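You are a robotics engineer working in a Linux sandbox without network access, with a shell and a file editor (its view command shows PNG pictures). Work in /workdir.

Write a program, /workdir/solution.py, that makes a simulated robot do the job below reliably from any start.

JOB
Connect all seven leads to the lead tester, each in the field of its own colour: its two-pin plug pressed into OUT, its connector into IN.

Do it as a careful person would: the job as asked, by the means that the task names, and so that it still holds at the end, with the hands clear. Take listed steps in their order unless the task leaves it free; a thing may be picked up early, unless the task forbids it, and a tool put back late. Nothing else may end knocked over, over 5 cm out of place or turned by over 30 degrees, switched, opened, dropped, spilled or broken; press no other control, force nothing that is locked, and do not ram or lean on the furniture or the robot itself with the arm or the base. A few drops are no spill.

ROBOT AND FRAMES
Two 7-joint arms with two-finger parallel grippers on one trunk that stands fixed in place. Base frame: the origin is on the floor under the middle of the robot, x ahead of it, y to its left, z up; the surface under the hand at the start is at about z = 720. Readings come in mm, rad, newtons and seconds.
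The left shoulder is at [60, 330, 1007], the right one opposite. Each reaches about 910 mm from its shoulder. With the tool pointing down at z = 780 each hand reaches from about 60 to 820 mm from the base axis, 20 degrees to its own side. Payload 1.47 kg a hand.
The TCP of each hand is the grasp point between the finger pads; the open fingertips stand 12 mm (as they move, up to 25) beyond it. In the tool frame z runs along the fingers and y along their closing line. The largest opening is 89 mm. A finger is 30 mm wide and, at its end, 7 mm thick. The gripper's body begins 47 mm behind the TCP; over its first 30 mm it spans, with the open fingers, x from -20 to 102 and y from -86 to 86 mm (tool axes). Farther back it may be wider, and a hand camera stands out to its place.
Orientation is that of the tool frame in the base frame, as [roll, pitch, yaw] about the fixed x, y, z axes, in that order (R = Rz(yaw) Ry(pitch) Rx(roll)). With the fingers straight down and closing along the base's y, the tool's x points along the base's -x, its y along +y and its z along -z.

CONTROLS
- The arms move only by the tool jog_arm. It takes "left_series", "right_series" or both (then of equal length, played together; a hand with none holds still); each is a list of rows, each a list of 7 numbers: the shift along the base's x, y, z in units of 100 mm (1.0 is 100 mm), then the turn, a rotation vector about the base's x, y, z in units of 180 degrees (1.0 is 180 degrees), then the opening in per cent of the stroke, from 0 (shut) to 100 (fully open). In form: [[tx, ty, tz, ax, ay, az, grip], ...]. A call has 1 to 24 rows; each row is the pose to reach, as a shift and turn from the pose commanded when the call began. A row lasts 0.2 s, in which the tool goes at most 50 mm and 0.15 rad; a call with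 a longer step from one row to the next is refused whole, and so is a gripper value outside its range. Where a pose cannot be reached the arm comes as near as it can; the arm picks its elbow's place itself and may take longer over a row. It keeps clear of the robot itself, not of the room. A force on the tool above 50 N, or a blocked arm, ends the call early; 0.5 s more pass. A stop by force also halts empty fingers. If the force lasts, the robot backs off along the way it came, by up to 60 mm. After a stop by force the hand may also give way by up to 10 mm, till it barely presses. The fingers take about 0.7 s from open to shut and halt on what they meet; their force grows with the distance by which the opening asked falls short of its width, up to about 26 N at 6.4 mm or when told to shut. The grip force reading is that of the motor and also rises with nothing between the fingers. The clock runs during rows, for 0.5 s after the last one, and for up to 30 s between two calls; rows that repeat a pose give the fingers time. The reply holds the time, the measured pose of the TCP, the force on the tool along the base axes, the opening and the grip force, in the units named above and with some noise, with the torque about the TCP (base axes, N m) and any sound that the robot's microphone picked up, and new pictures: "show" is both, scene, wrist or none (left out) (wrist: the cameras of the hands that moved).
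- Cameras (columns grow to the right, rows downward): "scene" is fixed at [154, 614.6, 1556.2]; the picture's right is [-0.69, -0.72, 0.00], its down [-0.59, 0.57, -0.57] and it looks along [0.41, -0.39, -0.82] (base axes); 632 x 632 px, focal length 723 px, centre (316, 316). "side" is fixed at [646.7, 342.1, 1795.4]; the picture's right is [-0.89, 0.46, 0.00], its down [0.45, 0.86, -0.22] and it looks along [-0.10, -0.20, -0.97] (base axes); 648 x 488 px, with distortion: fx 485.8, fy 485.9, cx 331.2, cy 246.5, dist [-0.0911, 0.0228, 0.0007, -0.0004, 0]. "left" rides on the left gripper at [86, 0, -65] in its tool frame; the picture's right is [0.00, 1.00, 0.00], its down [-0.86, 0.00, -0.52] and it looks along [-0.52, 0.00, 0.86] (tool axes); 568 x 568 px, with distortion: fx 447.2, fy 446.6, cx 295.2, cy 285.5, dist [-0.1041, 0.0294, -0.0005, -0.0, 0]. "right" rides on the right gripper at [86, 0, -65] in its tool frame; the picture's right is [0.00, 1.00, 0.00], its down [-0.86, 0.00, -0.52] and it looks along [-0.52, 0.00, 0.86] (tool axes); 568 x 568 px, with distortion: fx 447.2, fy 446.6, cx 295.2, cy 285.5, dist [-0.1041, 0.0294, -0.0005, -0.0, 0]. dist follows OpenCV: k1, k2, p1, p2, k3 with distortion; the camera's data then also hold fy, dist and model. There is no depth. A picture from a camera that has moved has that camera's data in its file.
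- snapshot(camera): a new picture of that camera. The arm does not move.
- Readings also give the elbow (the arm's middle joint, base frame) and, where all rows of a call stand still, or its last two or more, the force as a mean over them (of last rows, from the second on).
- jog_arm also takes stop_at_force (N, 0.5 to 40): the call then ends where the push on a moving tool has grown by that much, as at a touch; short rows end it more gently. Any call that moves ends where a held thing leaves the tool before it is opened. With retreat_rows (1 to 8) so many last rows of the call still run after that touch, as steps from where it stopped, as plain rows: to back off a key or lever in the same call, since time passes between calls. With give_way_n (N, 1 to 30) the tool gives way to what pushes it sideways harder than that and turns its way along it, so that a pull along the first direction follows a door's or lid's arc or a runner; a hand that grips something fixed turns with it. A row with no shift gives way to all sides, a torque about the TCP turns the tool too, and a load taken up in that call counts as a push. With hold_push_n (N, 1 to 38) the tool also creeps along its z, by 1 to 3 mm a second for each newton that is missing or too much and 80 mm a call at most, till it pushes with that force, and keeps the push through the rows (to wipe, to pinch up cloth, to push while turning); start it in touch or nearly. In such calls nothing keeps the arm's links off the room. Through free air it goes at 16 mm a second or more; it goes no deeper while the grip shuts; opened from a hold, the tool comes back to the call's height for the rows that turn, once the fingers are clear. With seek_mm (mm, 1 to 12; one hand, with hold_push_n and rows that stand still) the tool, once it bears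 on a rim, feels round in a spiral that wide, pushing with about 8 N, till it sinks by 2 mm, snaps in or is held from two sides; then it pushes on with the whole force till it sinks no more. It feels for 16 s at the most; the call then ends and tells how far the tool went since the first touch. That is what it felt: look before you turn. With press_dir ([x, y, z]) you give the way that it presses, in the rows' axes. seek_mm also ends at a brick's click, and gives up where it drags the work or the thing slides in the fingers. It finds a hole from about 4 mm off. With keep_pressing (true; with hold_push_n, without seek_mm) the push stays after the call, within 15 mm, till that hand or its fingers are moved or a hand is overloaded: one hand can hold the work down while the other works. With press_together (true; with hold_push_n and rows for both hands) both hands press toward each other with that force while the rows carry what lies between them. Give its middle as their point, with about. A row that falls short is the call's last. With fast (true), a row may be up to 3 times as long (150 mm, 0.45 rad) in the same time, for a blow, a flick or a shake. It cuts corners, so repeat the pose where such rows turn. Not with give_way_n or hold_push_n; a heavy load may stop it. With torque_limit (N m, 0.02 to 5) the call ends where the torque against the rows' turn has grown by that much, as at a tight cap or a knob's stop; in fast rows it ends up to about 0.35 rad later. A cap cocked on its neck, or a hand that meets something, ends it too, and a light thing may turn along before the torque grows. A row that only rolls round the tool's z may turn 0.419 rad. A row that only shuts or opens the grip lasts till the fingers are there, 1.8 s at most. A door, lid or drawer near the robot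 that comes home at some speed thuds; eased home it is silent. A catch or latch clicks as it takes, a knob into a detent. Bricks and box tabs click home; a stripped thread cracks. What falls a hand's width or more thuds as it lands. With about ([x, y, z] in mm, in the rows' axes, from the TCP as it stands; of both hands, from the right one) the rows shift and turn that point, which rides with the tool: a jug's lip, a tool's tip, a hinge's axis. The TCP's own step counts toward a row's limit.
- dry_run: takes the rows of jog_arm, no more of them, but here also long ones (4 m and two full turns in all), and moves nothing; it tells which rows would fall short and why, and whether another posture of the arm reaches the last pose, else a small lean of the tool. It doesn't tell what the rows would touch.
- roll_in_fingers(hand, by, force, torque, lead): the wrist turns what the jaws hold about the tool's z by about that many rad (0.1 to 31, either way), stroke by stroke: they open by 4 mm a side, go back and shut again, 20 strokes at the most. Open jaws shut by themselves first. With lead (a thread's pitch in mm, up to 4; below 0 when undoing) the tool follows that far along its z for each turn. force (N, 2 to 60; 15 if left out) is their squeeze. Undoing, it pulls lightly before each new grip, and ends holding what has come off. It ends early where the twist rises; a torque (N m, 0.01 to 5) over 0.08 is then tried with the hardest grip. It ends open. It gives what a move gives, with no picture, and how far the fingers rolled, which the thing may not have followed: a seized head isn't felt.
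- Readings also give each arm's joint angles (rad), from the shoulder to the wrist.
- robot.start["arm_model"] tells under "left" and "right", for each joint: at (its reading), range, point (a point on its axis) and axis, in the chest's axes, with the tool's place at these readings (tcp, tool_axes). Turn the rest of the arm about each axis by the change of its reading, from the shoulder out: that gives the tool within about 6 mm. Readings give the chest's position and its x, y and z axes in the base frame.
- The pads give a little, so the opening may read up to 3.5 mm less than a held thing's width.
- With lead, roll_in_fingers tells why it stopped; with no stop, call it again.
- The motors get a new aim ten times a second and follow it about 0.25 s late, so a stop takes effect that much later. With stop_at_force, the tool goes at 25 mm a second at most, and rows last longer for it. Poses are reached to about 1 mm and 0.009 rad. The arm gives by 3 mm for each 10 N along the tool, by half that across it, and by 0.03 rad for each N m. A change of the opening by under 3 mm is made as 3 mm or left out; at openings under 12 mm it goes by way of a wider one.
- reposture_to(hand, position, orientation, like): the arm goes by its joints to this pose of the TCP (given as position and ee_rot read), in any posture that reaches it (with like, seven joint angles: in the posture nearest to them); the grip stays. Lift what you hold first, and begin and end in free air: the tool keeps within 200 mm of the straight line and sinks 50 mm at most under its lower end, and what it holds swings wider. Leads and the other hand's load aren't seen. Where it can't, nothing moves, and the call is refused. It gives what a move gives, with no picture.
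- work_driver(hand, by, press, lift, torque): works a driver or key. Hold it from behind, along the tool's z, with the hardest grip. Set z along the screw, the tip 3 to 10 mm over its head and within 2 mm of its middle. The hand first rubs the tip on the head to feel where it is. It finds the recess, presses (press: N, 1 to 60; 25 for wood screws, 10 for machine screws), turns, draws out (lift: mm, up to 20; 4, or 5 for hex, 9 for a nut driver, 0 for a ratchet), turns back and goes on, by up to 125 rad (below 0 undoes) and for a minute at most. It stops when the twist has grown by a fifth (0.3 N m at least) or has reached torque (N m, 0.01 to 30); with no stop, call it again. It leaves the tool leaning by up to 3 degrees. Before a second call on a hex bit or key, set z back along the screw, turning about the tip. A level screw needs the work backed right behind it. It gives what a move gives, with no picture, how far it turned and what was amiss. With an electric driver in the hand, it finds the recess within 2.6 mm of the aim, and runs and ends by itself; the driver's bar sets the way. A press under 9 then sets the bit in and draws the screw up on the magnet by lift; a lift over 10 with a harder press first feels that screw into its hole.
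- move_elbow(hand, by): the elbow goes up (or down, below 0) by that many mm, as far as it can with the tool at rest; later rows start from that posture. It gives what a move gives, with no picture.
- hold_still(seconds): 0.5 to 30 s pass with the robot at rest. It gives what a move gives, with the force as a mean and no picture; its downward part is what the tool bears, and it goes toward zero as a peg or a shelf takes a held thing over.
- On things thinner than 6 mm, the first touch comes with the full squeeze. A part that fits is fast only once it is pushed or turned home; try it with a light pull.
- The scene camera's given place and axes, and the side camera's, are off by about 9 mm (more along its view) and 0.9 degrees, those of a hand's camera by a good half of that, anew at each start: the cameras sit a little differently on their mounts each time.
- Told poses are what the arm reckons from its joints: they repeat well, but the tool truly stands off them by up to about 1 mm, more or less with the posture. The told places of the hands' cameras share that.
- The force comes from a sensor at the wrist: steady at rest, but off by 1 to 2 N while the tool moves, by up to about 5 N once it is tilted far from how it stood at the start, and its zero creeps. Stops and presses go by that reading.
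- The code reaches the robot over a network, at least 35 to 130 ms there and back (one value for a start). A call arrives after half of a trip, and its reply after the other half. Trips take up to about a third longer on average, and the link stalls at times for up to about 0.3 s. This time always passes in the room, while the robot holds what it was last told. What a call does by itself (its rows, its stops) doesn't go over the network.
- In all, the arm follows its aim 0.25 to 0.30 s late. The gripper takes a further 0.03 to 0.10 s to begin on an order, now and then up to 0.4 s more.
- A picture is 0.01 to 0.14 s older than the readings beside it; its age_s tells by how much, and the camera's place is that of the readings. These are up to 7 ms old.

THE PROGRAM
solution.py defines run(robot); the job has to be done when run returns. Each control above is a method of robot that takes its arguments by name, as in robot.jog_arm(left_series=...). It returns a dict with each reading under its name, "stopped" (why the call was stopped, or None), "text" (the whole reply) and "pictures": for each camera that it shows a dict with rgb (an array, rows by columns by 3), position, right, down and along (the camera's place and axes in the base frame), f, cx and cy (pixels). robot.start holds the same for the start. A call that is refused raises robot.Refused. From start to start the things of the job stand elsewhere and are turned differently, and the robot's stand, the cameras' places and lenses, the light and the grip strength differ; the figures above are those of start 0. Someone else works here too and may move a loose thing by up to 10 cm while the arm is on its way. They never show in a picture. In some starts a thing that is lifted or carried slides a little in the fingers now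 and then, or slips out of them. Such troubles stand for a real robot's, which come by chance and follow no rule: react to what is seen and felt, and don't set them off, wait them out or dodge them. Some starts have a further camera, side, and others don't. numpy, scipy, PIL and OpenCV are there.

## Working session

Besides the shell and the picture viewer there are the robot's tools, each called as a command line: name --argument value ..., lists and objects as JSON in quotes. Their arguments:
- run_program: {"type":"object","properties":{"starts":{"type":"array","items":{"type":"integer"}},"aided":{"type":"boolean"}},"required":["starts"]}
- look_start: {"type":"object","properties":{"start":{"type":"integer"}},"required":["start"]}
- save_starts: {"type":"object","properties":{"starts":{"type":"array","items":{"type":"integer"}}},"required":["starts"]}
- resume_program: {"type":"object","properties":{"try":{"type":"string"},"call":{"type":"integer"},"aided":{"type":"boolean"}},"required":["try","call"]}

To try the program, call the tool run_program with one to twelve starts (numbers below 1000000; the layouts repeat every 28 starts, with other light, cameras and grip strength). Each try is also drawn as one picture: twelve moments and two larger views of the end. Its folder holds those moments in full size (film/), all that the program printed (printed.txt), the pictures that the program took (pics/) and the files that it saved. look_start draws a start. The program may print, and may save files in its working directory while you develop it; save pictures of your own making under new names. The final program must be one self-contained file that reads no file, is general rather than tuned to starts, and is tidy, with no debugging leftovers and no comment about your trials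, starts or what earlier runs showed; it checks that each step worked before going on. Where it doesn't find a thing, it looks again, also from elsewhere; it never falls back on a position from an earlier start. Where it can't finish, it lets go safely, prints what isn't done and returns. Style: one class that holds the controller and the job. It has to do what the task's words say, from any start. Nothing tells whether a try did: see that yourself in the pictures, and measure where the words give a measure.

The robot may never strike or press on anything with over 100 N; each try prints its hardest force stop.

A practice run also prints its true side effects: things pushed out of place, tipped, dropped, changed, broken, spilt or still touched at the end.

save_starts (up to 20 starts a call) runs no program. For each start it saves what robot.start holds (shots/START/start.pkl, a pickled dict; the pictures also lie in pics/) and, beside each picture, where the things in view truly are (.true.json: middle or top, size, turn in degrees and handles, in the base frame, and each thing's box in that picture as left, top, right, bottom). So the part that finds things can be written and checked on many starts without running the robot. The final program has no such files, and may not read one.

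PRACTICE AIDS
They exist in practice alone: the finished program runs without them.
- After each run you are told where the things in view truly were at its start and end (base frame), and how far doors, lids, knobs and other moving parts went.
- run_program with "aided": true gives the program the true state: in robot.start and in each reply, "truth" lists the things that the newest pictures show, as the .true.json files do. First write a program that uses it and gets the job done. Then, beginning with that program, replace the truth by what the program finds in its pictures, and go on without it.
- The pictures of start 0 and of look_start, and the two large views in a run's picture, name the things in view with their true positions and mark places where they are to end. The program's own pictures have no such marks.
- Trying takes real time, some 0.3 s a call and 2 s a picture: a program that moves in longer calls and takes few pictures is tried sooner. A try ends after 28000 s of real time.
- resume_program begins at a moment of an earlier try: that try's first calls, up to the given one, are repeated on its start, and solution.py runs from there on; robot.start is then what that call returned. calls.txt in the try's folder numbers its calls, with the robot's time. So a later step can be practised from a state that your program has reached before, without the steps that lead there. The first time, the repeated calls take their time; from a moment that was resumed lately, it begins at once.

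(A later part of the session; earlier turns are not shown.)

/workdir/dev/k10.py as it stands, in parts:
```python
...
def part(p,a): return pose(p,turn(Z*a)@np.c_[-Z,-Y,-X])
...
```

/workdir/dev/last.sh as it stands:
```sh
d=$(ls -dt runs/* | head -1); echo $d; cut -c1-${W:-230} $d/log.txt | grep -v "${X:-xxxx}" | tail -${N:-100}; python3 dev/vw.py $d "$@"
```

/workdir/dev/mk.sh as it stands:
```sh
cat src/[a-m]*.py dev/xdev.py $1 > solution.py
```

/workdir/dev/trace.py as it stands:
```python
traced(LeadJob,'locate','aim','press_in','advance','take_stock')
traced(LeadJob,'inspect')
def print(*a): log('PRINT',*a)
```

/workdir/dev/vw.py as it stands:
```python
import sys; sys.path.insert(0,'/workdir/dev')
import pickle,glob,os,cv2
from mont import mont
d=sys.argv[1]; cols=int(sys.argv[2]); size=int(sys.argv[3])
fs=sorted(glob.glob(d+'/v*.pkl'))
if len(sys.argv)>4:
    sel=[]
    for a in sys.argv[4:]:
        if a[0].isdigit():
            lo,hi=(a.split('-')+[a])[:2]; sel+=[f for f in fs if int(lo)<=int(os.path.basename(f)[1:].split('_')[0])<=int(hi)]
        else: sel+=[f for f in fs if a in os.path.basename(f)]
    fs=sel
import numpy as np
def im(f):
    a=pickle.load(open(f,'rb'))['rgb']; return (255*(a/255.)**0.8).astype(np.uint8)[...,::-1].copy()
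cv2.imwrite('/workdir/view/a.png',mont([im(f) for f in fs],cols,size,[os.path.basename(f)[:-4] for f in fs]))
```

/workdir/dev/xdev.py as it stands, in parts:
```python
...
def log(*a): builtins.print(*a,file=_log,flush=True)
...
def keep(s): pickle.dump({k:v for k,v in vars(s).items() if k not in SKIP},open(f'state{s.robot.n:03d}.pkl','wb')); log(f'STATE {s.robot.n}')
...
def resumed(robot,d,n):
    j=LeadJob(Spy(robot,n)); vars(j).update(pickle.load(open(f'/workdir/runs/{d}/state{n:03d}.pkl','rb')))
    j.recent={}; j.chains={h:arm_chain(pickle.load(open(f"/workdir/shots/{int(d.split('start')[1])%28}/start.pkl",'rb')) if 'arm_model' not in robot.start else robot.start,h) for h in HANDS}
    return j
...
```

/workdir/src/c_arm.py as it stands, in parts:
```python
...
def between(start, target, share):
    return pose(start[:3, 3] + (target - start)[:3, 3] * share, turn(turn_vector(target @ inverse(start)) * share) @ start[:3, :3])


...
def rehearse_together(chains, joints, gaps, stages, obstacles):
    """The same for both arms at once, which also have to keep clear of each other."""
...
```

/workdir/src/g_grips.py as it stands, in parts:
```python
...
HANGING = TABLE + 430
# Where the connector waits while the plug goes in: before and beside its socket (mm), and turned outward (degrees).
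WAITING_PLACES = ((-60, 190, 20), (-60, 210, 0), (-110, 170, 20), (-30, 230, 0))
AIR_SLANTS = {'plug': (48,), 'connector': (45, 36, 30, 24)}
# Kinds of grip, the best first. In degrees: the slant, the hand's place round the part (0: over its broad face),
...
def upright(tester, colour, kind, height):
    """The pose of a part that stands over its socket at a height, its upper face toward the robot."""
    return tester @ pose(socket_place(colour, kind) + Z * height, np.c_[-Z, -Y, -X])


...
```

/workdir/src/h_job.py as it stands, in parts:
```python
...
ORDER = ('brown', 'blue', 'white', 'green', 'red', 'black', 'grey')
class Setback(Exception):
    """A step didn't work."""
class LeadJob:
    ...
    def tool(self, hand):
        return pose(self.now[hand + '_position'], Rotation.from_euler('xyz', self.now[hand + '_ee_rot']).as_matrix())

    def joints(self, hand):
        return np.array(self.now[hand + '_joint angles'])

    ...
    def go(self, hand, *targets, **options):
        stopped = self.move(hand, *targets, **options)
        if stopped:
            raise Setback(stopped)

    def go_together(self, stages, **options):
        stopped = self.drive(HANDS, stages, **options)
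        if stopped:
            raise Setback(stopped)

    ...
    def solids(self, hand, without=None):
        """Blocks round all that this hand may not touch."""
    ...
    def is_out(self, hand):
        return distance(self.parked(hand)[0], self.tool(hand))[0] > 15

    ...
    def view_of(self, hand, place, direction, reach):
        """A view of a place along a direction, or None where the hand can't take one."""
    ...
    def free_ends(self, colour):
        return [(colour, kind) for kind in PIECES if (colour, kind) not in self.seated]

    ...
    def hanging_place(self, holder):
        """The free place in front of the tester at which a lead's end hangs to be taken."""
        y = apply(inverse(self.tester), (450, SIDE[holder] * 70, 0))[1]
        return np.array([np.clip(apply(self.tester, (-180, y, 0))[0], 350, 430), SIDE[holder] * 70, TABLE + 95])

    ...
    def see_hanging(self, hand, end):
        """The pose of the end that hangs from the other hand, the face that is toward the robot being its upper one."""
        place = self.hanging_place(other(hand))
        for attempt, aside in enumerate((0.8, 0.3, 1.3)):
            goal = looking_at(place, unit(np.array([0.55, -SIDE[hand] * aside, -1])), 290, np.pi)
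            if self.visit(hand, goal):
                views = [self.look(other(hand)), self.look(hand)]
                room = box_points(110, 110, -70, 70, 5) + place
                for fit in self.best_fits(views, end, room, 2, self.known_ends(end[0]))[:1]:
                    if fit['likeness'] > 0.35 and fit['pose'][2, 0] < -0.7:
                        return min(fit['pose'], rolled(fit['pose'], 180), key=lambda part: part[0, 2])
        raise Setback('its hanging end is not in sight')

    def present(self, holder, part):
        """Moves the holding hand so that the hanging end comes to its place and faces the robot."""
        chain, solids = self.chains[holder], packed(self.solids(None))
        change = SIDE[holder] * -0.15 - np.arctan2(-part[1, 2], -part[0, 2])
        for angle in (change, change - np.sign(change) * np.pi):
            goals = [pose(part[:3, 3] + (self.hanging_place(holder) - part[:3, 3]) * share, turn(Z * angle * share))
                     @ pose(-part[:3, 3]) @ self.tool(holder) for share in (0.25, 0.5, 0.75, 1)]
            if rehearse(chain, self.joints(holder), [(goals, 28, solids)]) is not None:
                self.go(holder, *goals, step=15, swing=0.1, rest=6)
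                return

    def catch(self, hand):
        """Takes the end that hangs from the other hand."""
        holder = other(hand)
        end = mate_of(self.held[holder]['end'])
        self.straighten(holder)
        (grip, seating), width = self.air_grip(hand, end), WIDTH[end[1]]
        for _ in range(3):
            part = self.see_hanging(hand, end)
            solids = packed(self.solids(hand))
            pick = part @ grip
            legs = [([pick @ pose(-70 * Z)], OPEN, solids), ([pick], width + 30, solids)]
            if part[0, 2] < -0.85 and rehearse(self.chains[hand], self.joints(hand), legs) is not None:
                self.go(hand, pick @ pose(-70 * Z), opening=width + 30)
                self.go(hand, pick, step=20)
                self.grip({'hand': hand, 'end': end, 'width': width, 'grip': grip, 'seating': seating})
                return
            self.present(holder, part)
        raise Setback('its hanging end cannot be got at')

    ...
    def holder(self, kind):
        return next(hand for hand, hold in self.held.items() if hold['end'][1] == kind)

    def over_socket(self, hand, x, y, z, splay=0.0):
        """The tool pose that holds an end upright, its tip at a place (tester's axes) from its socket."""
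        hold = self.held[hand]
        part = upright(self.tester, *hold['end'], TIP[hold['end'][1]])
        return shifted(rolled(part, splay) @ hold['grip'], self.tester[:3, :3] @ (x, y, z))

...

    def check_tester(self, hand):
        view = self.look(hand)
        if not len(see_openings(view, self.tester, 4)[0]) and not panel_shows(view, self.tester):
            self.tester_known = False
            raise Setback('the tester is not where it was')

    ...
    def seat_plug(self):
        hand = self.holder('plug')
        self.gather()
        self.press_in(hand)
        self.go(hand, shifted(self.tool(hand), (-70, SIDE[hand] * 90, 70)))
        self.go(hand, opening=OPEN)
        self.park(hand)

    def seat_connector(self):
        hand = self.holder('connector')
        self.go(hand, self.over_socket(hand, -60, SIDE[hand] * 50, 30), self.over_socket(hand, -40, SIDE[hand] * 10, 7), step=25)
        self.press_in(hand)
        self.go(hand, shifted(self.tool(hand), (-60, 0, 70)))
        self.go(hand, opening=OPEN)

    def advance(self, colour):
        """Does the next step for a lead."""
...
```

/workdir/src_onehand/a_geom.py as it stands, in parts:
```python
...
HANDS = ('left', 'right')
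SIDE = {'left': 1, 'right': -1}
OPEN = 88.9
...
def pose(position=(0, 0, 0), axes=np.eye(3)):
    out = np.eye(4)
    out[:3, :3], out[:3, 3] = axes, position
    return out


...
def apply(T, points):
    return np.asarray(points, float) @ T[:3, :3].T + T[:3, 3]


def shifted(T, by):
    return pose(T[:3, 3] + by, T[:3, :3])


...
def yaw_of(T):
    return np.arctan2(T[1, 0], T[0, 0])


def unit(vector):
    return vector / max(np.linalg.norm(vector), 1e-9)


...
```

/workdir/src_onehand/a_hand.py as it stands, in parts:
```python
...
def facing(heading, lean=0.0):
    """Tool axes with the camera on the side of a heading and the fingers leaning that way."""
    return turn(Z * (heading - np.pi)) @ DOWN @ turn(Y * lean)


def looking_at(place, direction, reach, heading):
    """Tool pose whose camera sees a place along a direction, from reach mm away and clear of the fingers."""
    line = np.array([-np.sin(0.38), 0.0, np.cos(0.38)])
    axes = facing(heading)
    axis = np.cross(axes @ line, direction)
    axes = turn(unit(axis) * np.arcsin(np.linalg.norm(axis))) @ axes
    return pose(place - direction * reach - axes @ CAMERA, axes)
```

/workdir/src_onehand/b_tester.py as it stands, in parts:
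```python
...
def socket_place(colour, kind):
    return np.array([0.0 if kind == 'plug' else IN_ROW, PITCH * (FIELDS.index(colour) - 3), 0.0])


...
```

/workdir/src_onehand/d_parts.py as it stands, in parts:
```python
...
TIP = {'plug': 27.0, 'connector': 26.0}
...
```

```bash
cd /workdir && python3 - <<'E'
h=open('src/h_job.py').read()
def rep(a,b,n=1):
    global h
    assert h.count(a)>=1,a
    h=h.replace(a,b)
rep('''        for attempt, aside in enumerate((0.8, 0.3, 1.3)):
            goal = looking_at(place, unit(np.array([0.55, -SIDE[hand] * aside, -1])), 290, np.pi)
''','''        for aside, reach in ((0.0, 300), (0.4, 300), (0.1, 380)):
            goal = looking_at(place, unit(np.array([0.9, SIDE[hand] * aside, -1])), reach, np.pi + SIDE[hand] * 0.4)
''')
rep("change = SIDE[holder] * -0.15 -","change = SIDE[holder] * -0.25 -")
rep("if part[0, 2] < -0.85 and","if part[0, 2] < -0.6 and")
a=h.index("    def over_socket"); b=h.index("    def check_tester")
h=h[:a]+'''    def over_socket(self, hand, x, y, z):
        """The tool pose that holds an end upright, its tip at a place (tester's axes) from its socket."""
        hold = self.held[hand]
        return shifted(upright(self.tester, *hold['end'], TIP[hold['end'][1]]) @ hold['grip'], self.tester[:3, :3] @ (x, y, z))

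    def gather(self):
        """Brings both ends side by side before their field, and the plug low over the panel toward OUT."""
        plug_hand, waiting = self.holder('plug'), self.holder('connector')
        lower, upper = sorted(HANDS, key=lambda hand: self.tool(hand)[2, 3])
        middle, socket = self.hanging_place(upper), socket_place(*self.held[plug_hand]['end'])
        tops = zip(np.linspace(self.tool(upper)[:3, 3], middle + (50, SIDE[upper] * 70, 200), 5),
                   np.linspace(yaw_of(self.tool(upper)), -SIDE[upper] * 2.8, 5))
        low = pose(middle + (20, SIDE[lower] * 150, 110), facing(-SIDE[lower] * 2.8, -0.2))
        turning = [{upper: pose(place, facing(heading)), lower: between(self.tool(lower), low, k / 4)}
                   for k, (place, heading) in enumerate(tops)][1:]
        for (x, y), front in itertools.product(WAITING_PLACES, (-105, -70)):
            wait = pose(apply(self.tester, socket + (x, SIDE[waiting] * y, 135)), facing(-SIDE[waiting] * 2.8))
            stages = turning + [{plug_hand: self.over_socket(plug_hand, *plug), waiting: wait}
                                for plug in ((front, 0, 70), (front, 0, 7), (0, 0, 7))]
            stages = [[stage[hand] for hand in HANDS] for stage in stages]
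            if rehearse_together([self.chains[hand] for hand in HANDS], [self.joints(hand) for hand in HANDS], (28, 28),
                                 stages, self.solids(None)):
                self.go_together(stages[:-2], step=30)
                self.check_tester(plug_hand)
                self.go(plug_hand, *(stage[HANDS.index(plug_hand)] for stage in stages[-2:]), step=20)
                return
        raise Setback('the hands cannot bring it to its field')

'''+h[b:]
rep("self.over_socket(hand, -60, SIDE[hand] * 50, 30), self.over_socket(hand, -40, SIDE[hand] * 10, 7), step=25)",
    "self.over_socket(hand, -35, SIDE[hand] * 45, 55), self.over_socket(hand, -32, 0, 7), step=25)")
rep("self.go(hand, shifted(self.tool(hand), (-70, SIDE[hand] * 90, 70)))\n        self.go(hand, opening=OPEN)","self.go(hand, pose(self.tool(hand)[:3, 3] + (-50, SIDE[hand] * 70, 130), facing(-SIDE[hand] * 2.8)))\n        self.go(hand, opening=OPEN)")
rep("self.go(hand, shifted(self.tool(hand), (-60, 0, 70)))","self.go(hand, pose(self.tool(hand)[:3, 3] + (-50, 0, 130), facing(-SIDE[hand] * 2.8)))")
open('src/h_job.py','w').write(h)
g=open('src/g_grips.py').read()
a=g.index("# Where the connector waits"); b=g.index("AIR_SLANTS")
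g=g[:a]+"# Where the connector waits while the plug goes in: before and beside OUT (mm).\nWAITING_PLACES = ((-100, 190), (-140, 170), (-60, 220), (-190, 130))\n"+g[b:]
open('src/g_grips.py','w').write(g)
E
time python3 dev/fake.py
```

```text
016_start0 brown Lp~ Rc [the hands cannot bring it to its field]
     leg0.0 touch [ 464.  125. 1036.] block25 at [ 359.  -28. 1001.] half [84. 69. 75.] ball222/251 [ 412.   30. 1096.    6.] by -4.6
     leg0.0 touch [ 464.  125. 1036.] block25 at [ 359.  -28. 1001.] half [84. 69. 75.] ball222/251 [ 412.   30. 1096.    6.] by -4.6
     leg0.0 touch [ 464.  125. 1036.] block25 at [ 359.  -28. 1001.] half [84. 69. 75.] ball222/251 [ 412.   30. 1096.    6.] by -4.6
 | blue Lc Rp [the hands cannot bring it to its field]
     leg0.0 touch [413.   6. 875.] block25 at [ 448.   45. 1186.] half [84. 69. 75.] ball249/251 [ 329.  -37. 1119.   52.] by -13.9
     leg0.0 touch [413.   6. 875.] block25 at [ 448.   45. 1186.] half [84. 69. 75.] ball249/251 [ 329.  -37. 1119.   52.] by -13.9
     leg0.0 touch [413.   6. 875.] block25 at [ 448.   45. 1186.] half [84. 69. 75.] ball249/251 [ 329.  -37. 1119.   52.] by -13.9
 | white Rp Lc [the hands cannot bring it to its field]
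     leg0.0 touch [433.   3. 880.] block25 at [ 466.  -45. 1186.] half [84. 69. 75.] ball250/251 [ 346.   49. 1122.   52.] by -7.5
     leg0.0 touch [433.   3. 880.] block25 at [ 466.  -45. 1186.] half [84. 69. 75.] ball250/251 [ 346.   49. 1122.   52.] by -7.5
     leg0.0 touch [433.   3. 880.] block25 at [ 466.  -45. 1186.] half [84. 69. 75.] ball250/251 [ 346.   49. 1122.   52.] by -7.5
 | green Lp Rc [the hands cannot bring it to its field]
     leg0.0 touch [ 464.  125. 1036.] block25 at [ 359.  -28. 1001.] half [84. 69. 75.] ball222/251 [ 412.   30. 1096.    6.] by -4.6
     leg0.0 touch [ 464.  125. 1036.] block25 at [ 359.  -28. 1001.] half [84. 69. 75.] ball222/251 [ 412.   30. 1096.    6.] by -4.6
     leg0.0 touch [ 464.  125. 1036.] block25 at [ 359.  -28. 1001.] half [84. 69. 75.] ball222/251 [ 412.   30. 1096.    6.] by -4.6
 | red Lc Rp [the hands cannot bring it to its field]
     leg0.0 touch [413.   6. 875.] block25 at [ 448.   45. 1186.] half [84. 69. 75.] ball249/251 [ 329.  -37. 1119.   52.] by -13.9
     leg0.0 touch [413.   6. 875.] block25 at [ 448.   45. 1186.] half [84. 69. 75.] ball249/251 [ 329.  -37. 1119.   52.] by -13.9
     leg0.0 touch [413.   6. 875.] block25 at [ 448.   45. 1186.] half [84. 69. 75.] ball249/251 [ 329.  -37. 1119.   52.] by -13.9
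 | black Rp Lc [the hands cannot bring it to its field]
     leg0.0 touch [433.   3. 880.] block25 at [ 466.  -45. 1186.] half [84. 69. 75.] ball250/251 [ 346.   49. 1122.   52.] by -7.5
     leg0.0 touch [433.   3. 880.] block25 at [ 466.  -45. 1186.] half [84. 69. 75.] ball250/251 [ 346.   49. 1122.   52.] by -7.5
     leg0.0 touch [433.   3. 880.] block25 at [ 466.  -45. 1186.] half [84. 69. 75.] ball250/251 [ 346.   49. 1122.   52.] by -7.5
 | grey Lp~ Rc [the hands cannot bring it to its field]
     leg0.0 reach [483.  78. 956.] q=[1.25, -0.37, -0.67, 2.52, 1.54, 0.13, -3.0] err=36.4
     leg0.0 reach [468.  75. 956.] q=[1.35, -0.45, -0.73, 2.56, 1.52, 0.05, -2.99] err=33.8
     leg0.0 reach [483.  78. 956.] q=[1.25, -0.37, -0.67, 2.52, 1.54, 0.13, -3.0] err=36.4

016_start1 brown Lp Rc [the hands cannot bring it to its field]
     leg0.0 touch [ 441.  125. 1036.] block26 at [ 336.  -28. 1001.] half [84. 69. 75.] ball222/251 [ 389.   30. 1096.    6.] by -4.6
     leg0.0 touch [ 441.  125. 1036.] block26 at [ 336.  -28. 1001.] half [84. 69. 75.] ball222/251 [ 389.   30. 1096.    6.] by -4.6
     leg0.0 touch [ 441.  125. 1036.] block26 at [ 336.  -28. 1001.] half [84. 69. 75.] ball222/251 [ 389.   30. 1096.    6.] by -4.6
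 | blue Lc Rp [the hands cannot bring it to its field]
     leg0.0 touch [388.  16. 870.] block26 at [ 427.   37. 1193.] half [84. 69. 75.] ball249/251 [ 303.  -21. 1114.   52.] by -1.6
     leg0.0 touch [388.  16. 870.] block26 at [ 427.   37. 1193.] half [84. 69. 75.] ball249/251 [ 303.  -21. 1114.   52.] by -1.6
     leg0.0 touch [388.  16. 870.] block26 at [ 427.   37. 1193.] half [84. 69. 75.] ball249/251 [ 303.  -21. 1114.   52.] by -1.6
 | white Rp Lc [the hands cannot bring it to its field]
     leg0.0 touch [417.  -6. 874.] block26 at [ 455.  -37. 1193.] half [84. 69. 75.] ball250/251 [ 329.   33. 1117.   52.] by -0.6
     leg0.0 touch [417.  -6. 874.] block26 at [ 455.  -37. 1193.] half [84. 69. 75.] ball250/251 [ 329.   33. 1117.   52.] by -0.6
     leg0.0 touch [417.  -6. 874.] block26 at [ 455.  -37. 1193.] half [84. 69. 75.] ball250/251 [ 329.   33. 1117.   52.] by -0.6
 | green Lp Rc [the hands cannot bring it to its field]
     leg0.0 touch [ 441.  125. 1036.] block26 at [ 336.  -28. 1001.] half [84. 69. 75.] ball222/251 [ 389.   30. 1096.    6.] by -4.6
     leg0.0 touch [ 441.  125. 1036.] block26 at [ 336.  -28. 1001.] half [84. 69. 75.] ball222/251 [ 389.   30. 1096.    6.] by -4.6
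     leg0.0 touch [ 441.  125. 1036.] block26 at [ 336.  -28. 1001.] half [84. 69. 75.] ball222/251 [ 389.   30. 1096.    6.] by -4.6
 | red Lp Rc [the hands cannot bring it to its field]
     leg0.0 touch [389.   6. 874.] block26 at [ 425.   45. 1186.] half [84. 69. 75.] ball249/251 [ 303.  -32. 1118.   52.] by -13.3
     leg0.0 touch [389.   6. 874.] block26 at [ 425.   45. 1186.] half [84. 69. 75.] ball249/251 [ 303.  -32. 1118.   52.] by -13.3
     leg0.0 touch [389.   6. 874.] block26 at [ 425.   45. 1186.] half [84. 69. 75.] ball249/251 [ 303.  -32. 1118.   52.] by -13.3
 | black Rp Lc [the hands cannot bring it to its field]
     leg0.0 touch [417.  -6. 874.] block26 at [ 455.  -37. 1193.] half [84. 69. 75.] ball250/251 [ 329.   33. 1117.   52.] by -0.6
     leg0.0 touch [417.  -6. 874.] block26 at [ 455.  -37. 1193.] half [84. 69. 75.] ball250/251 [ 329.   33. 1117.   52.] by -0.6
     leg0.0 touch [417.  -6. 874.] block26 at [ 455.  -37. 1193.] half [84. 69. 75.] ball250/251 [ 329.   33. 1117.   52.] by -0.6
 | grey Rp Lc [the hands cannot bring it to its field]
     leg0.0 touch [425.  30. 895.] block26 at [ 465.  -86. 1168.] half [84. 69. 75.] ball241/251 [ 350.   17. 1078.   50.] by -1.7
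     leg0.0 touch [425.  30. 895.] block26 at [ 465.  -86. 1168.] half [84. 69. 75.] ball241/251 [ 350.   17. 1078.   50.] by -1.7
     leg0.0 touch [425.  30. 895.] block26 at [ 465.  -86. 1168.] half [84. 69. 75.] ball241/251 [ 350.   17. 1078.   50.] by -1.7

016_start2 brown Lp~ Rc [the hands cannot bring it to its field]
     leg0.0 touch [ 429.  125. 1036.] block26 at [ 324.  -28. 1001.] half [84. 69. 75.] ball222/251 [ 376.   30. 1096.    6.] by -4.6
     leg0.0 touch [ 429.  125. 1036.] block26 at [ 324.  -28. 1001.] half [84. 69. 75.] ball222/251 [ 376.   30. 1096.    6.] by -4.6
     leg0.0 touch [ 429.  125. 1036.] block26 at [ 324.  -28. 1001.] half [84. 69. 75.] ball222/251 [ 376.   30. 1096.    6.] by -4.6
 | blue Lc Rp [the hands cannot bring it to its field]
     leg0.0 touch [375.  16. 870.] block26 at [ 415.   37. 1193.] half [84. 69. 75.] ball249/251 [ 292.  -20. 1115.   52.] by -2.5
     leg0.0 touch [375.  16. 870.] block26 at [ 415.   37. 1193.] half [84. 69. 75.] ball249/251 [ 292.  -20. 1115.   52.] by -2.5
     leg0.0 touch [375.  16. 870.] block26 at [ 415.   37. 1193.] half [84. 69. 75.] ball249/251 [ 292.  -20. 1115.   52.] by -2.5
 | white Rp Lc [the hands cannot bring it to its field]
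     leg0.0 touch [374.  -6. 874.] block26 at [ 411.  -37. 1192.] half [84. 69. 75.] ball250/251 [ 289.   31. 1119.   52.] by -3.8
     leg0.0 touch [374.  -6. 874.] block26 at [ 411.  -37. 1192.] half [84. 69. 75.] ball250/251 [ 289.   31. 1119.   52.] by -3.8
     leg0.0 touch [374.  -6. 874.] block26 at [ 411.  -37. 1192.] half [84. 69. 75.] ball250/251 [ 289.   31. 1119.   52.] by -3.8
 | green Lp Rc [the hands cannot bring it to its field]
     leg0.0 touch [ 429.  125. 1036.] block26 at [ 324.  -28. 1001.] half [84. 69. 75.] ball222/251 [ 376.   30. 1096.    6.] by -4.6
     leg0.0 touch [ 429.  125. 1036.] block26 at [ 324.  -28. 1001.] half [84. 69. 75.] ball222/251 [ 376.   30. 1096.    6.] by -4.6
     leg0.0 touch [ 429.  125. 1036.] block26 at [ 324.  -28. 1001.] half [84. 69. 75.] ball222/251 [ 376.   30. 1096.    6.] by -4.6
 | red Lp~ Rc [the hands cannot bring it to its field]
     leg0.0 touch [377.   6. 874.] block26 at [ 413.   45. 1186.] half [84. 69. 75.] ball249/251 [ 292.  -31. 1118.   52.] by -14.2
     leg0.0 touch [377.   6. 874.] block26 at [ 413.   45. 1186.] half [84. 69. 75.] ball249/251 [ 292.  -31. 1118.   52.] by -14.2
     leg0.0 touch [377.   6. 874.] block26 at [ 413.   45. 1186.] half [84. 69. 75.] ball249/251 [ 292.  -31. 1118.   52.] by -14.2
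 | black Rp Lc [the hands cannot bring it to its field]
     leg0.0 touch [374.  -6. 874.] block26 at [ 411.  -37. 1192.] half [84. 69. 75.] ball250/251 [ 289.   31. 1119.   52.] by -3.8
     leg0.0 touch [374.  -6. 874.] block26 at [ 411.  -37. 1192.] half [84. 69. 75.] ball250/251 [ 289.   31. 1119.   52.] by -3.8
     leg0.0 touch [374.  -6. 874.] block26 at [ 411.  -37. 1192.] half [84. 69. 75.] ball250/251 [ 289.   31. 1119.   52.] by -3.8
 | grey Rc Lp [the hands cannot bring it to its field]
     leg0.0 touch [382.  30. 895.] block26 at [ 422.  -86. 1167.] half [84. 69. 75.] ball241/251 [ 310.   17. 1080.   50.] by -4.3
     leg0.0 touch [382.  30. 895.] block26 at [ 422.  -86. 1167.] half [84. 69. 75.] ball241/251 [ 310.   17. 1080.   50.] by -4.3
     leg0.0 touch [382.  30. 895.] block26 at [ 422.  -86. 1167.] half [84. 69. 75.] ball241/251 [ 310.   17. 1080.   50.] by -4.3

016_start3 brown Lc~ Rp [the hands cannot bring it to its field]
     leg0.0 touch [437. -24. 892.] block25 at [ 479.   86. 1167.] half [84. 69. 75.] ball241/251 [ 361.  -11. 1074.   50.] by -2.4
     leg0.0 touch [437. -24. 892.] block25 at [ 479.   86. 1167.] half [84. 69. 75.] ball241/251 [ 361.  -11. 1074.   50.] by -2.4
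     leg0.0 touch [437. -24. 892.] block25 at [ 479.   86. 1167.] half [84. 69. 75.] ball241/251 [ 361.  -11. 1074.   50.] by -2.4
 | blue Lc Rp [the hands cannot bring it to its field]
     leg0.0 touch [431.   6. 875.] block25 at [ 466.   45. 1186.] half [84. 69. 75.] ball249/251 [ 345.  -38. 1118.   52.] by -12.1
     leg0.0 touch [431.   6. 875.] block25 at [ 466.   45. 1186.] half [84. 69. 75.] ball249/251 [ 345.  -38. 1118.   52.] by -12.1
     leg0.0 touch [431.   6. 875.] block25 at [ 466.   45. 1186.] half [84. 69. 75.] ball249/251 [ 345.  -38. 1118.   52.] by -12.1
 | white Rp Lc [the hands cannot bring it to its field]
     leg0.0 touch [433.   3. 880.] block25 at [ 466.  -45. 1186.] half [84. 69. 75.] ball250/251 [ 346.   49. 1122.   52.] by -7.7
     leg0.0 touch [433.   3. 880.] block25 at [ 466.  -45. 1186.] half [84. 69. 75.] ball250/251 [ 346.   49. 1122.   52.] by -7.7
     leg0.0 touch [433.   3. 880.] block25 at [ 466.  -45. 1186.] half [84. 69. 75.] ball250/251 [ 346.   49. 1122.   52.] by -7.7
 | green Lp Rc [the hands cannot bring it to its field]
     leg0.0 touch [ 482.  125. 1036.] block25 at [ 377.  -27. 1001.] half [84. 69. 75.] ball222/251 [ 430.   30. 1096.    6.] by -4.6
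     leg0.0 touch [ 482.  125. 1036.] block25 at [ 377.  -27. 1001.] half [84. 69. 75.] ball222/251 [ 430.   30. 1096.    6.] by -4.6
     leg0.0 touch [ 482.  125. 1036.] block25 at [ 377.  -27. 1001.] half [84. 69. 75.] ball222/251 [ 430.   30. 1096.    6.] by -4.6
 | red Lp~ Rc [the hands cannot bring it to its field]
     leg0.0 touch [ 411.  123. 1096.] block47 at [ 309.   42. 1082.] half [47. 47. 47.] ball63/251 [ 350.   91. 1129.    3.] by -0.5
     leg0.0 touch [ 411.  123. 1096.] block47 at [ 309.   42. 1082.] half [47. 47. 47.] ball63/251 [ 350.   91. 1129.    3.] by -0.5
     leg0.0 touch [ 411.  123. 1096.] block47 at [ 309.   42. 1082.] half [47. 47. 47.] ball63/251 [ 350.   91. 1129.    3.] by -0.5
 | black Rp Lc [the hands cannot bring it to its field]
     leg0.0 touch [433.   3. 880.] block25 at [ 466.  -45. 1186.] half [84. 69. 75.] ball250/251 [ 346.   49. 1122.   52.] by -7.6
     leg0.0 touch [433.   3. 880.] block25 at [ 466.  -45. 1186.] half [84. 69. 75.] ball250/251 [ 346.   49. 1122.   52.] by -7.6
     leg0.0 touch [433.   3. 880.] block25 at [ 466.  -45. 1186.] half [84. 69. 75.] ball250/251 [ 346.   49. 1122.   52.] by -7.6
 | grey Rp~ Lc [the hands cannot bring it to its field]
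     leg0.0 touch [438.  30. 895.] block25 at [ 479.  -86. 1168.] half [84. 69. 75.] ball241/251 [ 363.   17. 1078.   50.] by -1.7
     leg0.0 touch [438.  30. 895.] block25 at [ 479.  -86. 1168.] half [84. 69. 75.] ball241/251 [ 363.   17. 1078.   50.] by -1.7
     leg0.0 touch [438.  30. 895.] block25 at [ 479.  -86. 1168.] half [84. 69. 75.] ball241/251 [ 363.   17. 1078.   50.] by -1.7

real	0m38.285s
user	0m37.233s
sys	0m0.149s
```

```bash
cd /workdir && python3 - <<'E'
h=open('src/h_job.py').read()
a=h.index("        tops = zip("); b=h.index("        for (x, y), front in")
h=h[:a]+'''        turning = [{upper: pose(middle + (55, SIDE[upper] * y, z), facing(heading)),
                    lower: pose(middle + (10, SIDE[lower] * 145, 100 - z / 10), facing(-SIDE[lower] * 2.8, -z / 700))}
                   for y, z, heading in np.linspace((25, 290, yaw_of(self.tool(upper))), (75, 190, -SIDE[upper] * 2.8), 4)]
'''+h[b:]
open('src/h_job.py','w').write(h)
E
V=1 python3 dev/fake.py | cut -c1-200
```

```text
016_start0 brown Lp~ Rc [the hands cannot bring it to its field]
     leg0.0 touch [485. 114. 940.] block25 at [ 379.  -54. 1011.] half [84. 69. 75.] ball180/251 [ 343.   34. 1045.    5.] by -3.1
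 | blue Lc Rp | white Rp Lc | green Lp Rc | red Lc Rp TROUBLE (134, 'left', array([446., 265., 876.]), [-1.01, -0.73, 1.09, 2.94, -0.97, -0.45, -1.66]) | black Rp Lc | grey Lp~ Rc [the hands cannot br
     leg0.0 reach [ 467.   98. 1098.] q=[0.65, -0.03, -0.13, 1.7, -0.0, 1.47, -3.02] err=0.0

016_start1 brown Lp Rc | blue Lc Rp | white Rp Lc | green Lp Rc | red Lp Rc | black Rp Lc | grey Rp Lc
016_start2 brown Lp~ Rc [the hands cannot bring it to its field]
     leg0.0 touch [453.  84. 930.] block26 at [ 333.  -66. 1013.] half [84. 69. 75.] ball240/251 [ 257.   71. 1079.   50.] by -7.5
 | blue Lc Rp | white Rp Lc | green Lp Rc | red Lp~ Rc [the hands cannot bring it to its field]
     leg0.0 touch [461. 175. 908.] block26 at [ 336.   26. 1018.] half [84. 69. 75.] ball250/251 [ 266.  162. 1081.   52.] by -10.4
 | black Rp Lc | grey Rc Lp
016_start3 brown Lc~ Rp | blue Lc Rp | white Rp Lc | green Lp Rc | red Lp~ Rc [the hands cannot bring it to its field]
     leg0.0 reach [520. 141. 954.] q=[0.3, -0.12, -0.08, 2.44, 1.39, 0.63, -3.02] err=0.0
 | black Rp Lc | grey Rp~ Lc
```

```bash
cd /workdir && cat > dev/e13.py <<'E'
def scene(j):
    r=j.robot.snapshot(camera='scene')['pictures']['scene']['rgb']; pickle.dump({'rgb':cv2.resize(r,(640,640))},open(f'v{j.robot.n:03d}_s.pkl','wb'))
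def run(robot):
    j=resumed(robot,'016_start1',37); j.held={}; j.guesses={}
    try:
        for c in ORDER:
            for _ in range(6):
                if j.free_ends(c): j.advance(c)
            h=[h for h in HANDS if j.is_out(h)][0]
            j.view_of(h,apply(j.tester,(-20,0,30)),j.tester[:3,:3]@(0.35,0,-1),400)
    except Exception: log(traceback.format_exc())
    keep(j)
E
echo "traced(LeadJob,'locate','aim','press_in','advance','take_stock','inspect','see_hanging','present','gather')" > dev/trace.py; sh dev/mk.sh dev/e13.py
```

```text
(no output)
```

resume_program --try "016_start1" --call 37 --aided true

```text
start 1: the program ran to its end; ended at 157 s after 63 calls; force stops 0; side effects: blue lead connector is still touched; picture: runs/021_start1/film.png
truly, at the start (base frame, mm): black lead middle [721.0, -104.0, 723.0]; black lead plug middle [715.0, -4.0, 727.0], turned 5.0 degrees; black lead connector middle [767.0, -1.0, 727.0], turned 5.0 degrees; red lead middle [796.0, 397.0, 723.0]; red lead plug middle [804.0, 285.0, 727.0], turned -163.0 degrees; red lead connector middle [853.0, 302.0, 727.0], turned -163.0 degrees; white lead middle [460.0, -197.0, 723.0]; white lead plug middle [388.0, -112.0, 727.0], turned 27.0 degrees; white lead connector middle [436.0, -90.0, 727.0], turned 27.0 degrees; blue lead middle [562.0, 534.0, 723.0]; blue lead plug middle [496.0, 444.0, 727.0], turned 157.0 degrees; blue lead connector middle [545.0, 425.0, 727.0], turned 157.0 degrees; brown lead middle [715.0, 179.0, 723.0]; brown lead plug middle [676.0, 284.0, 727.0], turned 7.0 degrees; brown lead connector middle [728.0, 288.0, 727.0], turned 7.0 degrees; green lead middle [670.0, 510.0, 723.0]
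truly, at the end (base frame, mm): black lead middle [721.0, -104.0, 723.0]; black lead plug middle [715.0, -4.0, 727.0], turned 5.0 degrees; black lead connector middle [767.0, -1.0, 727.0], turned 5.0 degrees; red lead middle [796.0, 397.0, 723.0]; red lead plug middle [804.0, 285.0, 727.0], turned -163.0 degrees; red lead connector middle [853.0, 302.0, 727.0], turned -163.0 degrees; white lead middle [460.0, -197.0, 723.0]; white lead plug middle [388.0, -112.0, 727.0], turned 27.0 degrees; white lead connector middle [436.0, -90.0, 727.0], turned 27.0 degrees; blue lead middle [378.0, 89.0, 980.0]; blue lead plug middle [366.0, 85.0, 791.0], turned 103.0 degrees; blue lead connector middle [448.0, 71.0, 1086.0], turned -91.0 degrees; brown lead middle [539.0, 92.0, 802.0]; brown lead plug middle [559.0, 117.0, 785.0], turned 102.0 degrees; brown lead connector middle [504.0, 106.0, 787.0], turned 101.0 degrees; green lead middle [670.0, 510.0, 723.0]
```

```bash
cd /workdir && X=' jog .*\]$\| rep \|STATE' W=260 N=60 sh dev/last.sh 3 420
```

```text
runs/021_start1
>present left <[366.5  50.1 814.6] x=[   2   -8 -100] z=[-72 -70   4]>
>see_hanging right (brown,connector)
    #54 look left plug:[446.0, 15.0, 1088.0] yaw -148.0 tilt 38 connector:[387.0, 64.0, 814.0] yaw 64.0 tilt 7
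    #55 look right plug:[446.0, 15.0, 1088.0] yaw -148.0 tilt 38 connector:[387.0, 64.0, 814.0] yaw 64.0 tilt 7
      anyhow 2 connector [388.7  65.  820. ] fit(like=0.76 score=1207 lying=False [387.7  65.  813.8] x=[ -4 -11 -99] z=[ 93 -38   0])
      anyhow 2 connector [388.7  65.  795. ] fit(like=0.75 score=1213 lying=False [387.7  65.  813.9] x=[ -4 -11 -99] z=[ 93 -38   0])
<see_hanging <[387.7  65.  813.8] x=[ -4 -11 -99] z=[-93  38   0]> [2.7s]
>advance brown
>gather
    #61 look left plug:[457.0, 97.0, 875.0] yaw 103.0 tilt 1 connector:[497.0, -87.0, 886.0] yaw 71.0 tilt 44
>press_in left
    #63 look left plug:[559.0, 119.0, 811.0] yaw 103.0 tilt 1 connector:[497.0, -87.0, 886.0] yaw 71.0 tilt 44
    #65 jog l n=2 t=101 real=4.0/42 p=[539.0, 113.3, 804.2] F=[1.0, 0.5, 0.2] gap=28.1 q=[-0.094, 0.372, 0.613, 2.274, -1.688, 0.59, -1.009] the left tool went since the first touch: [-0.7, -0.1, -12.4] heard: snap stopped in row 2 (left hand): it sank and bea
>advance brown
>press_in right
    #73 look right plug:[559.0, 117.0, 785.0] yaw 102.0 tilt 0 connector:[473.0, 100.0, 808.0] yaw 102.0 tilt 1
    #75 jog r n=2 t=118 real=3.6/55 p=[489.5, 103.4, 805.4] F=[0.4, -0.1, 1.6] gap=20.8 q=[0.723, 0.515, 0.168, 2.007, -1.761, 0.553, -0.923] the right tool went since the first touch: [-0.8, -0.3, -13.9] heard: snap stopped in row 2 (right hand): it sank and 
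    #81 look right plug:[559.0, 117.0, 785.0] yaw 102.0 tilt 0 connector:[504.0, 106.0, 787.0] yaw 101.0 tilt 0
>advance blue
>aim plan(left pick [552.6 444.8 749.3] x=[-28 -65  71] z=[-28 -65 -71] grip [-19.8   0.   22.3] x=[71  0 71] z=[ 71   0 -71] w=21.0 cost=2.2)
    #84 look left plug:[496.0, 444.0, 727.0] yaw 157.0 tilt 90 connector:[545.0, 425.0, 727.0] yaw 157.0 tilt 90
<aim <[552.7 444.7 749.3] x=[-27 -65  71] z=[-27 -65 -71]> [3.0s]
>advance blue
>see_hanging right (blue,plug)
    #93 look left plug:[390.0, 35.0, 793.0] yaw 111.0 tilt 9 connector:[448.0, 71.0, 1087.0] yaw -91.0 tilt 45
    #94 look right plug:[414.0, 53.0, 792.0] yaw 112.0 tilt 10 connector:[448.0, 71.0, 1087.0] yaw -91.0 tilt 45
      anyhow 2 plug [388.7  45.  820. ] fit(like=0.03 score=378 lying=False [397.5  51.3 825.9] x=[-10 -27  96] z=[ 54 -83 -18])
      anyhow 2 plug [348.7  60.  870. ] fit(like=0.07 score=28 lying=False [341.4  60.  880. ] x=[-64  22  73] z=[-16 -98  14])
    #96 look left plug:[351.0, 80.0, 794.0] yaw 101.0 tilt 2 connector:[448.0, 71.0, 1087.0] yaw -91.0 tilt 45
    #97 look right plug:[356.0, 61.0, 793.0] yaw 104.0 tilt 3 connector:[448.0, 71.0, 1087.0] yaw -91.0 tilt 45
      anyhow 2 plug [348.7  80.  800. ] fit(like=0.01 score=373 lying=False [352.5  72.7 812.4] x=[  3  -1 100] z=[96 28 -3])
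      anyhow 2 plug [323.7  85.  845. ] fit(like=0.12 score=337 lying=False [332.7  79.7 834.1] x=[-42   0  91] z=[  2 100   0])
    #99 look left plug:[387.0, 70.0, 790.0] yaw 107.0 tilt 5 connector:[448.0, 71.0, 1086.0] yaw -91.0 tilt 45
    #100 look right plug:[368.0, 84.0, 791.0] yaw 103.0 tilt 2 connector:[448.0, 71.0, 1086.0] yaw -91.0 tilt 45
      anyhow 2 plug [383.7  75.  780. ] fit(like=0.15 score=817 lying=False [383.2  82.8 775.8] x=[-31   3 -95] z=[-92 -28  28])
      anyhow 2 plug [303.7  90.  880. ] fit(like=0.26 score=220 lying=False [299.3  89.7 892.1] x=[-58  16  80] z=[-16 -98   8])
<see_hanging SETBACK its hanging end is not in sight
<advance SETBACK its hanging end is not in sight
Traceback (most recent call last):
  File "solution.py", line 1542, in run
    if j.free_ends(c): j.advance(c)
                       ~~~~~~~~~^^^
  File "solution.py", line 1504, in g
    try: r=f(s,*a,**k)
           ~^^^^^^^^^^
  File "solution.py", line 1522, in advance
    s._colour=colour; keep(s); return _put(s,colour)
                                      ~~~~^^^^^^^^^^
  File "solution.py", line 1420, in advance
    self.catch(other(*self.held))
    ~~~~~~~~~~^^^^^^^^^^^^^^^^^^^
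  File "solution.py", line 1336, in catch
    part = self.see_hanging(hand, end)
  File "solution.py", line 1504, in g
    try: r=f(s,*a,**k)
           ~^^^^^^^^^^
  File "solution.py", line 1316, in see_hanging
    raise Setback('its hanging end is not in sight')
<run_path>.Setback: its hanging end is not in sight
```

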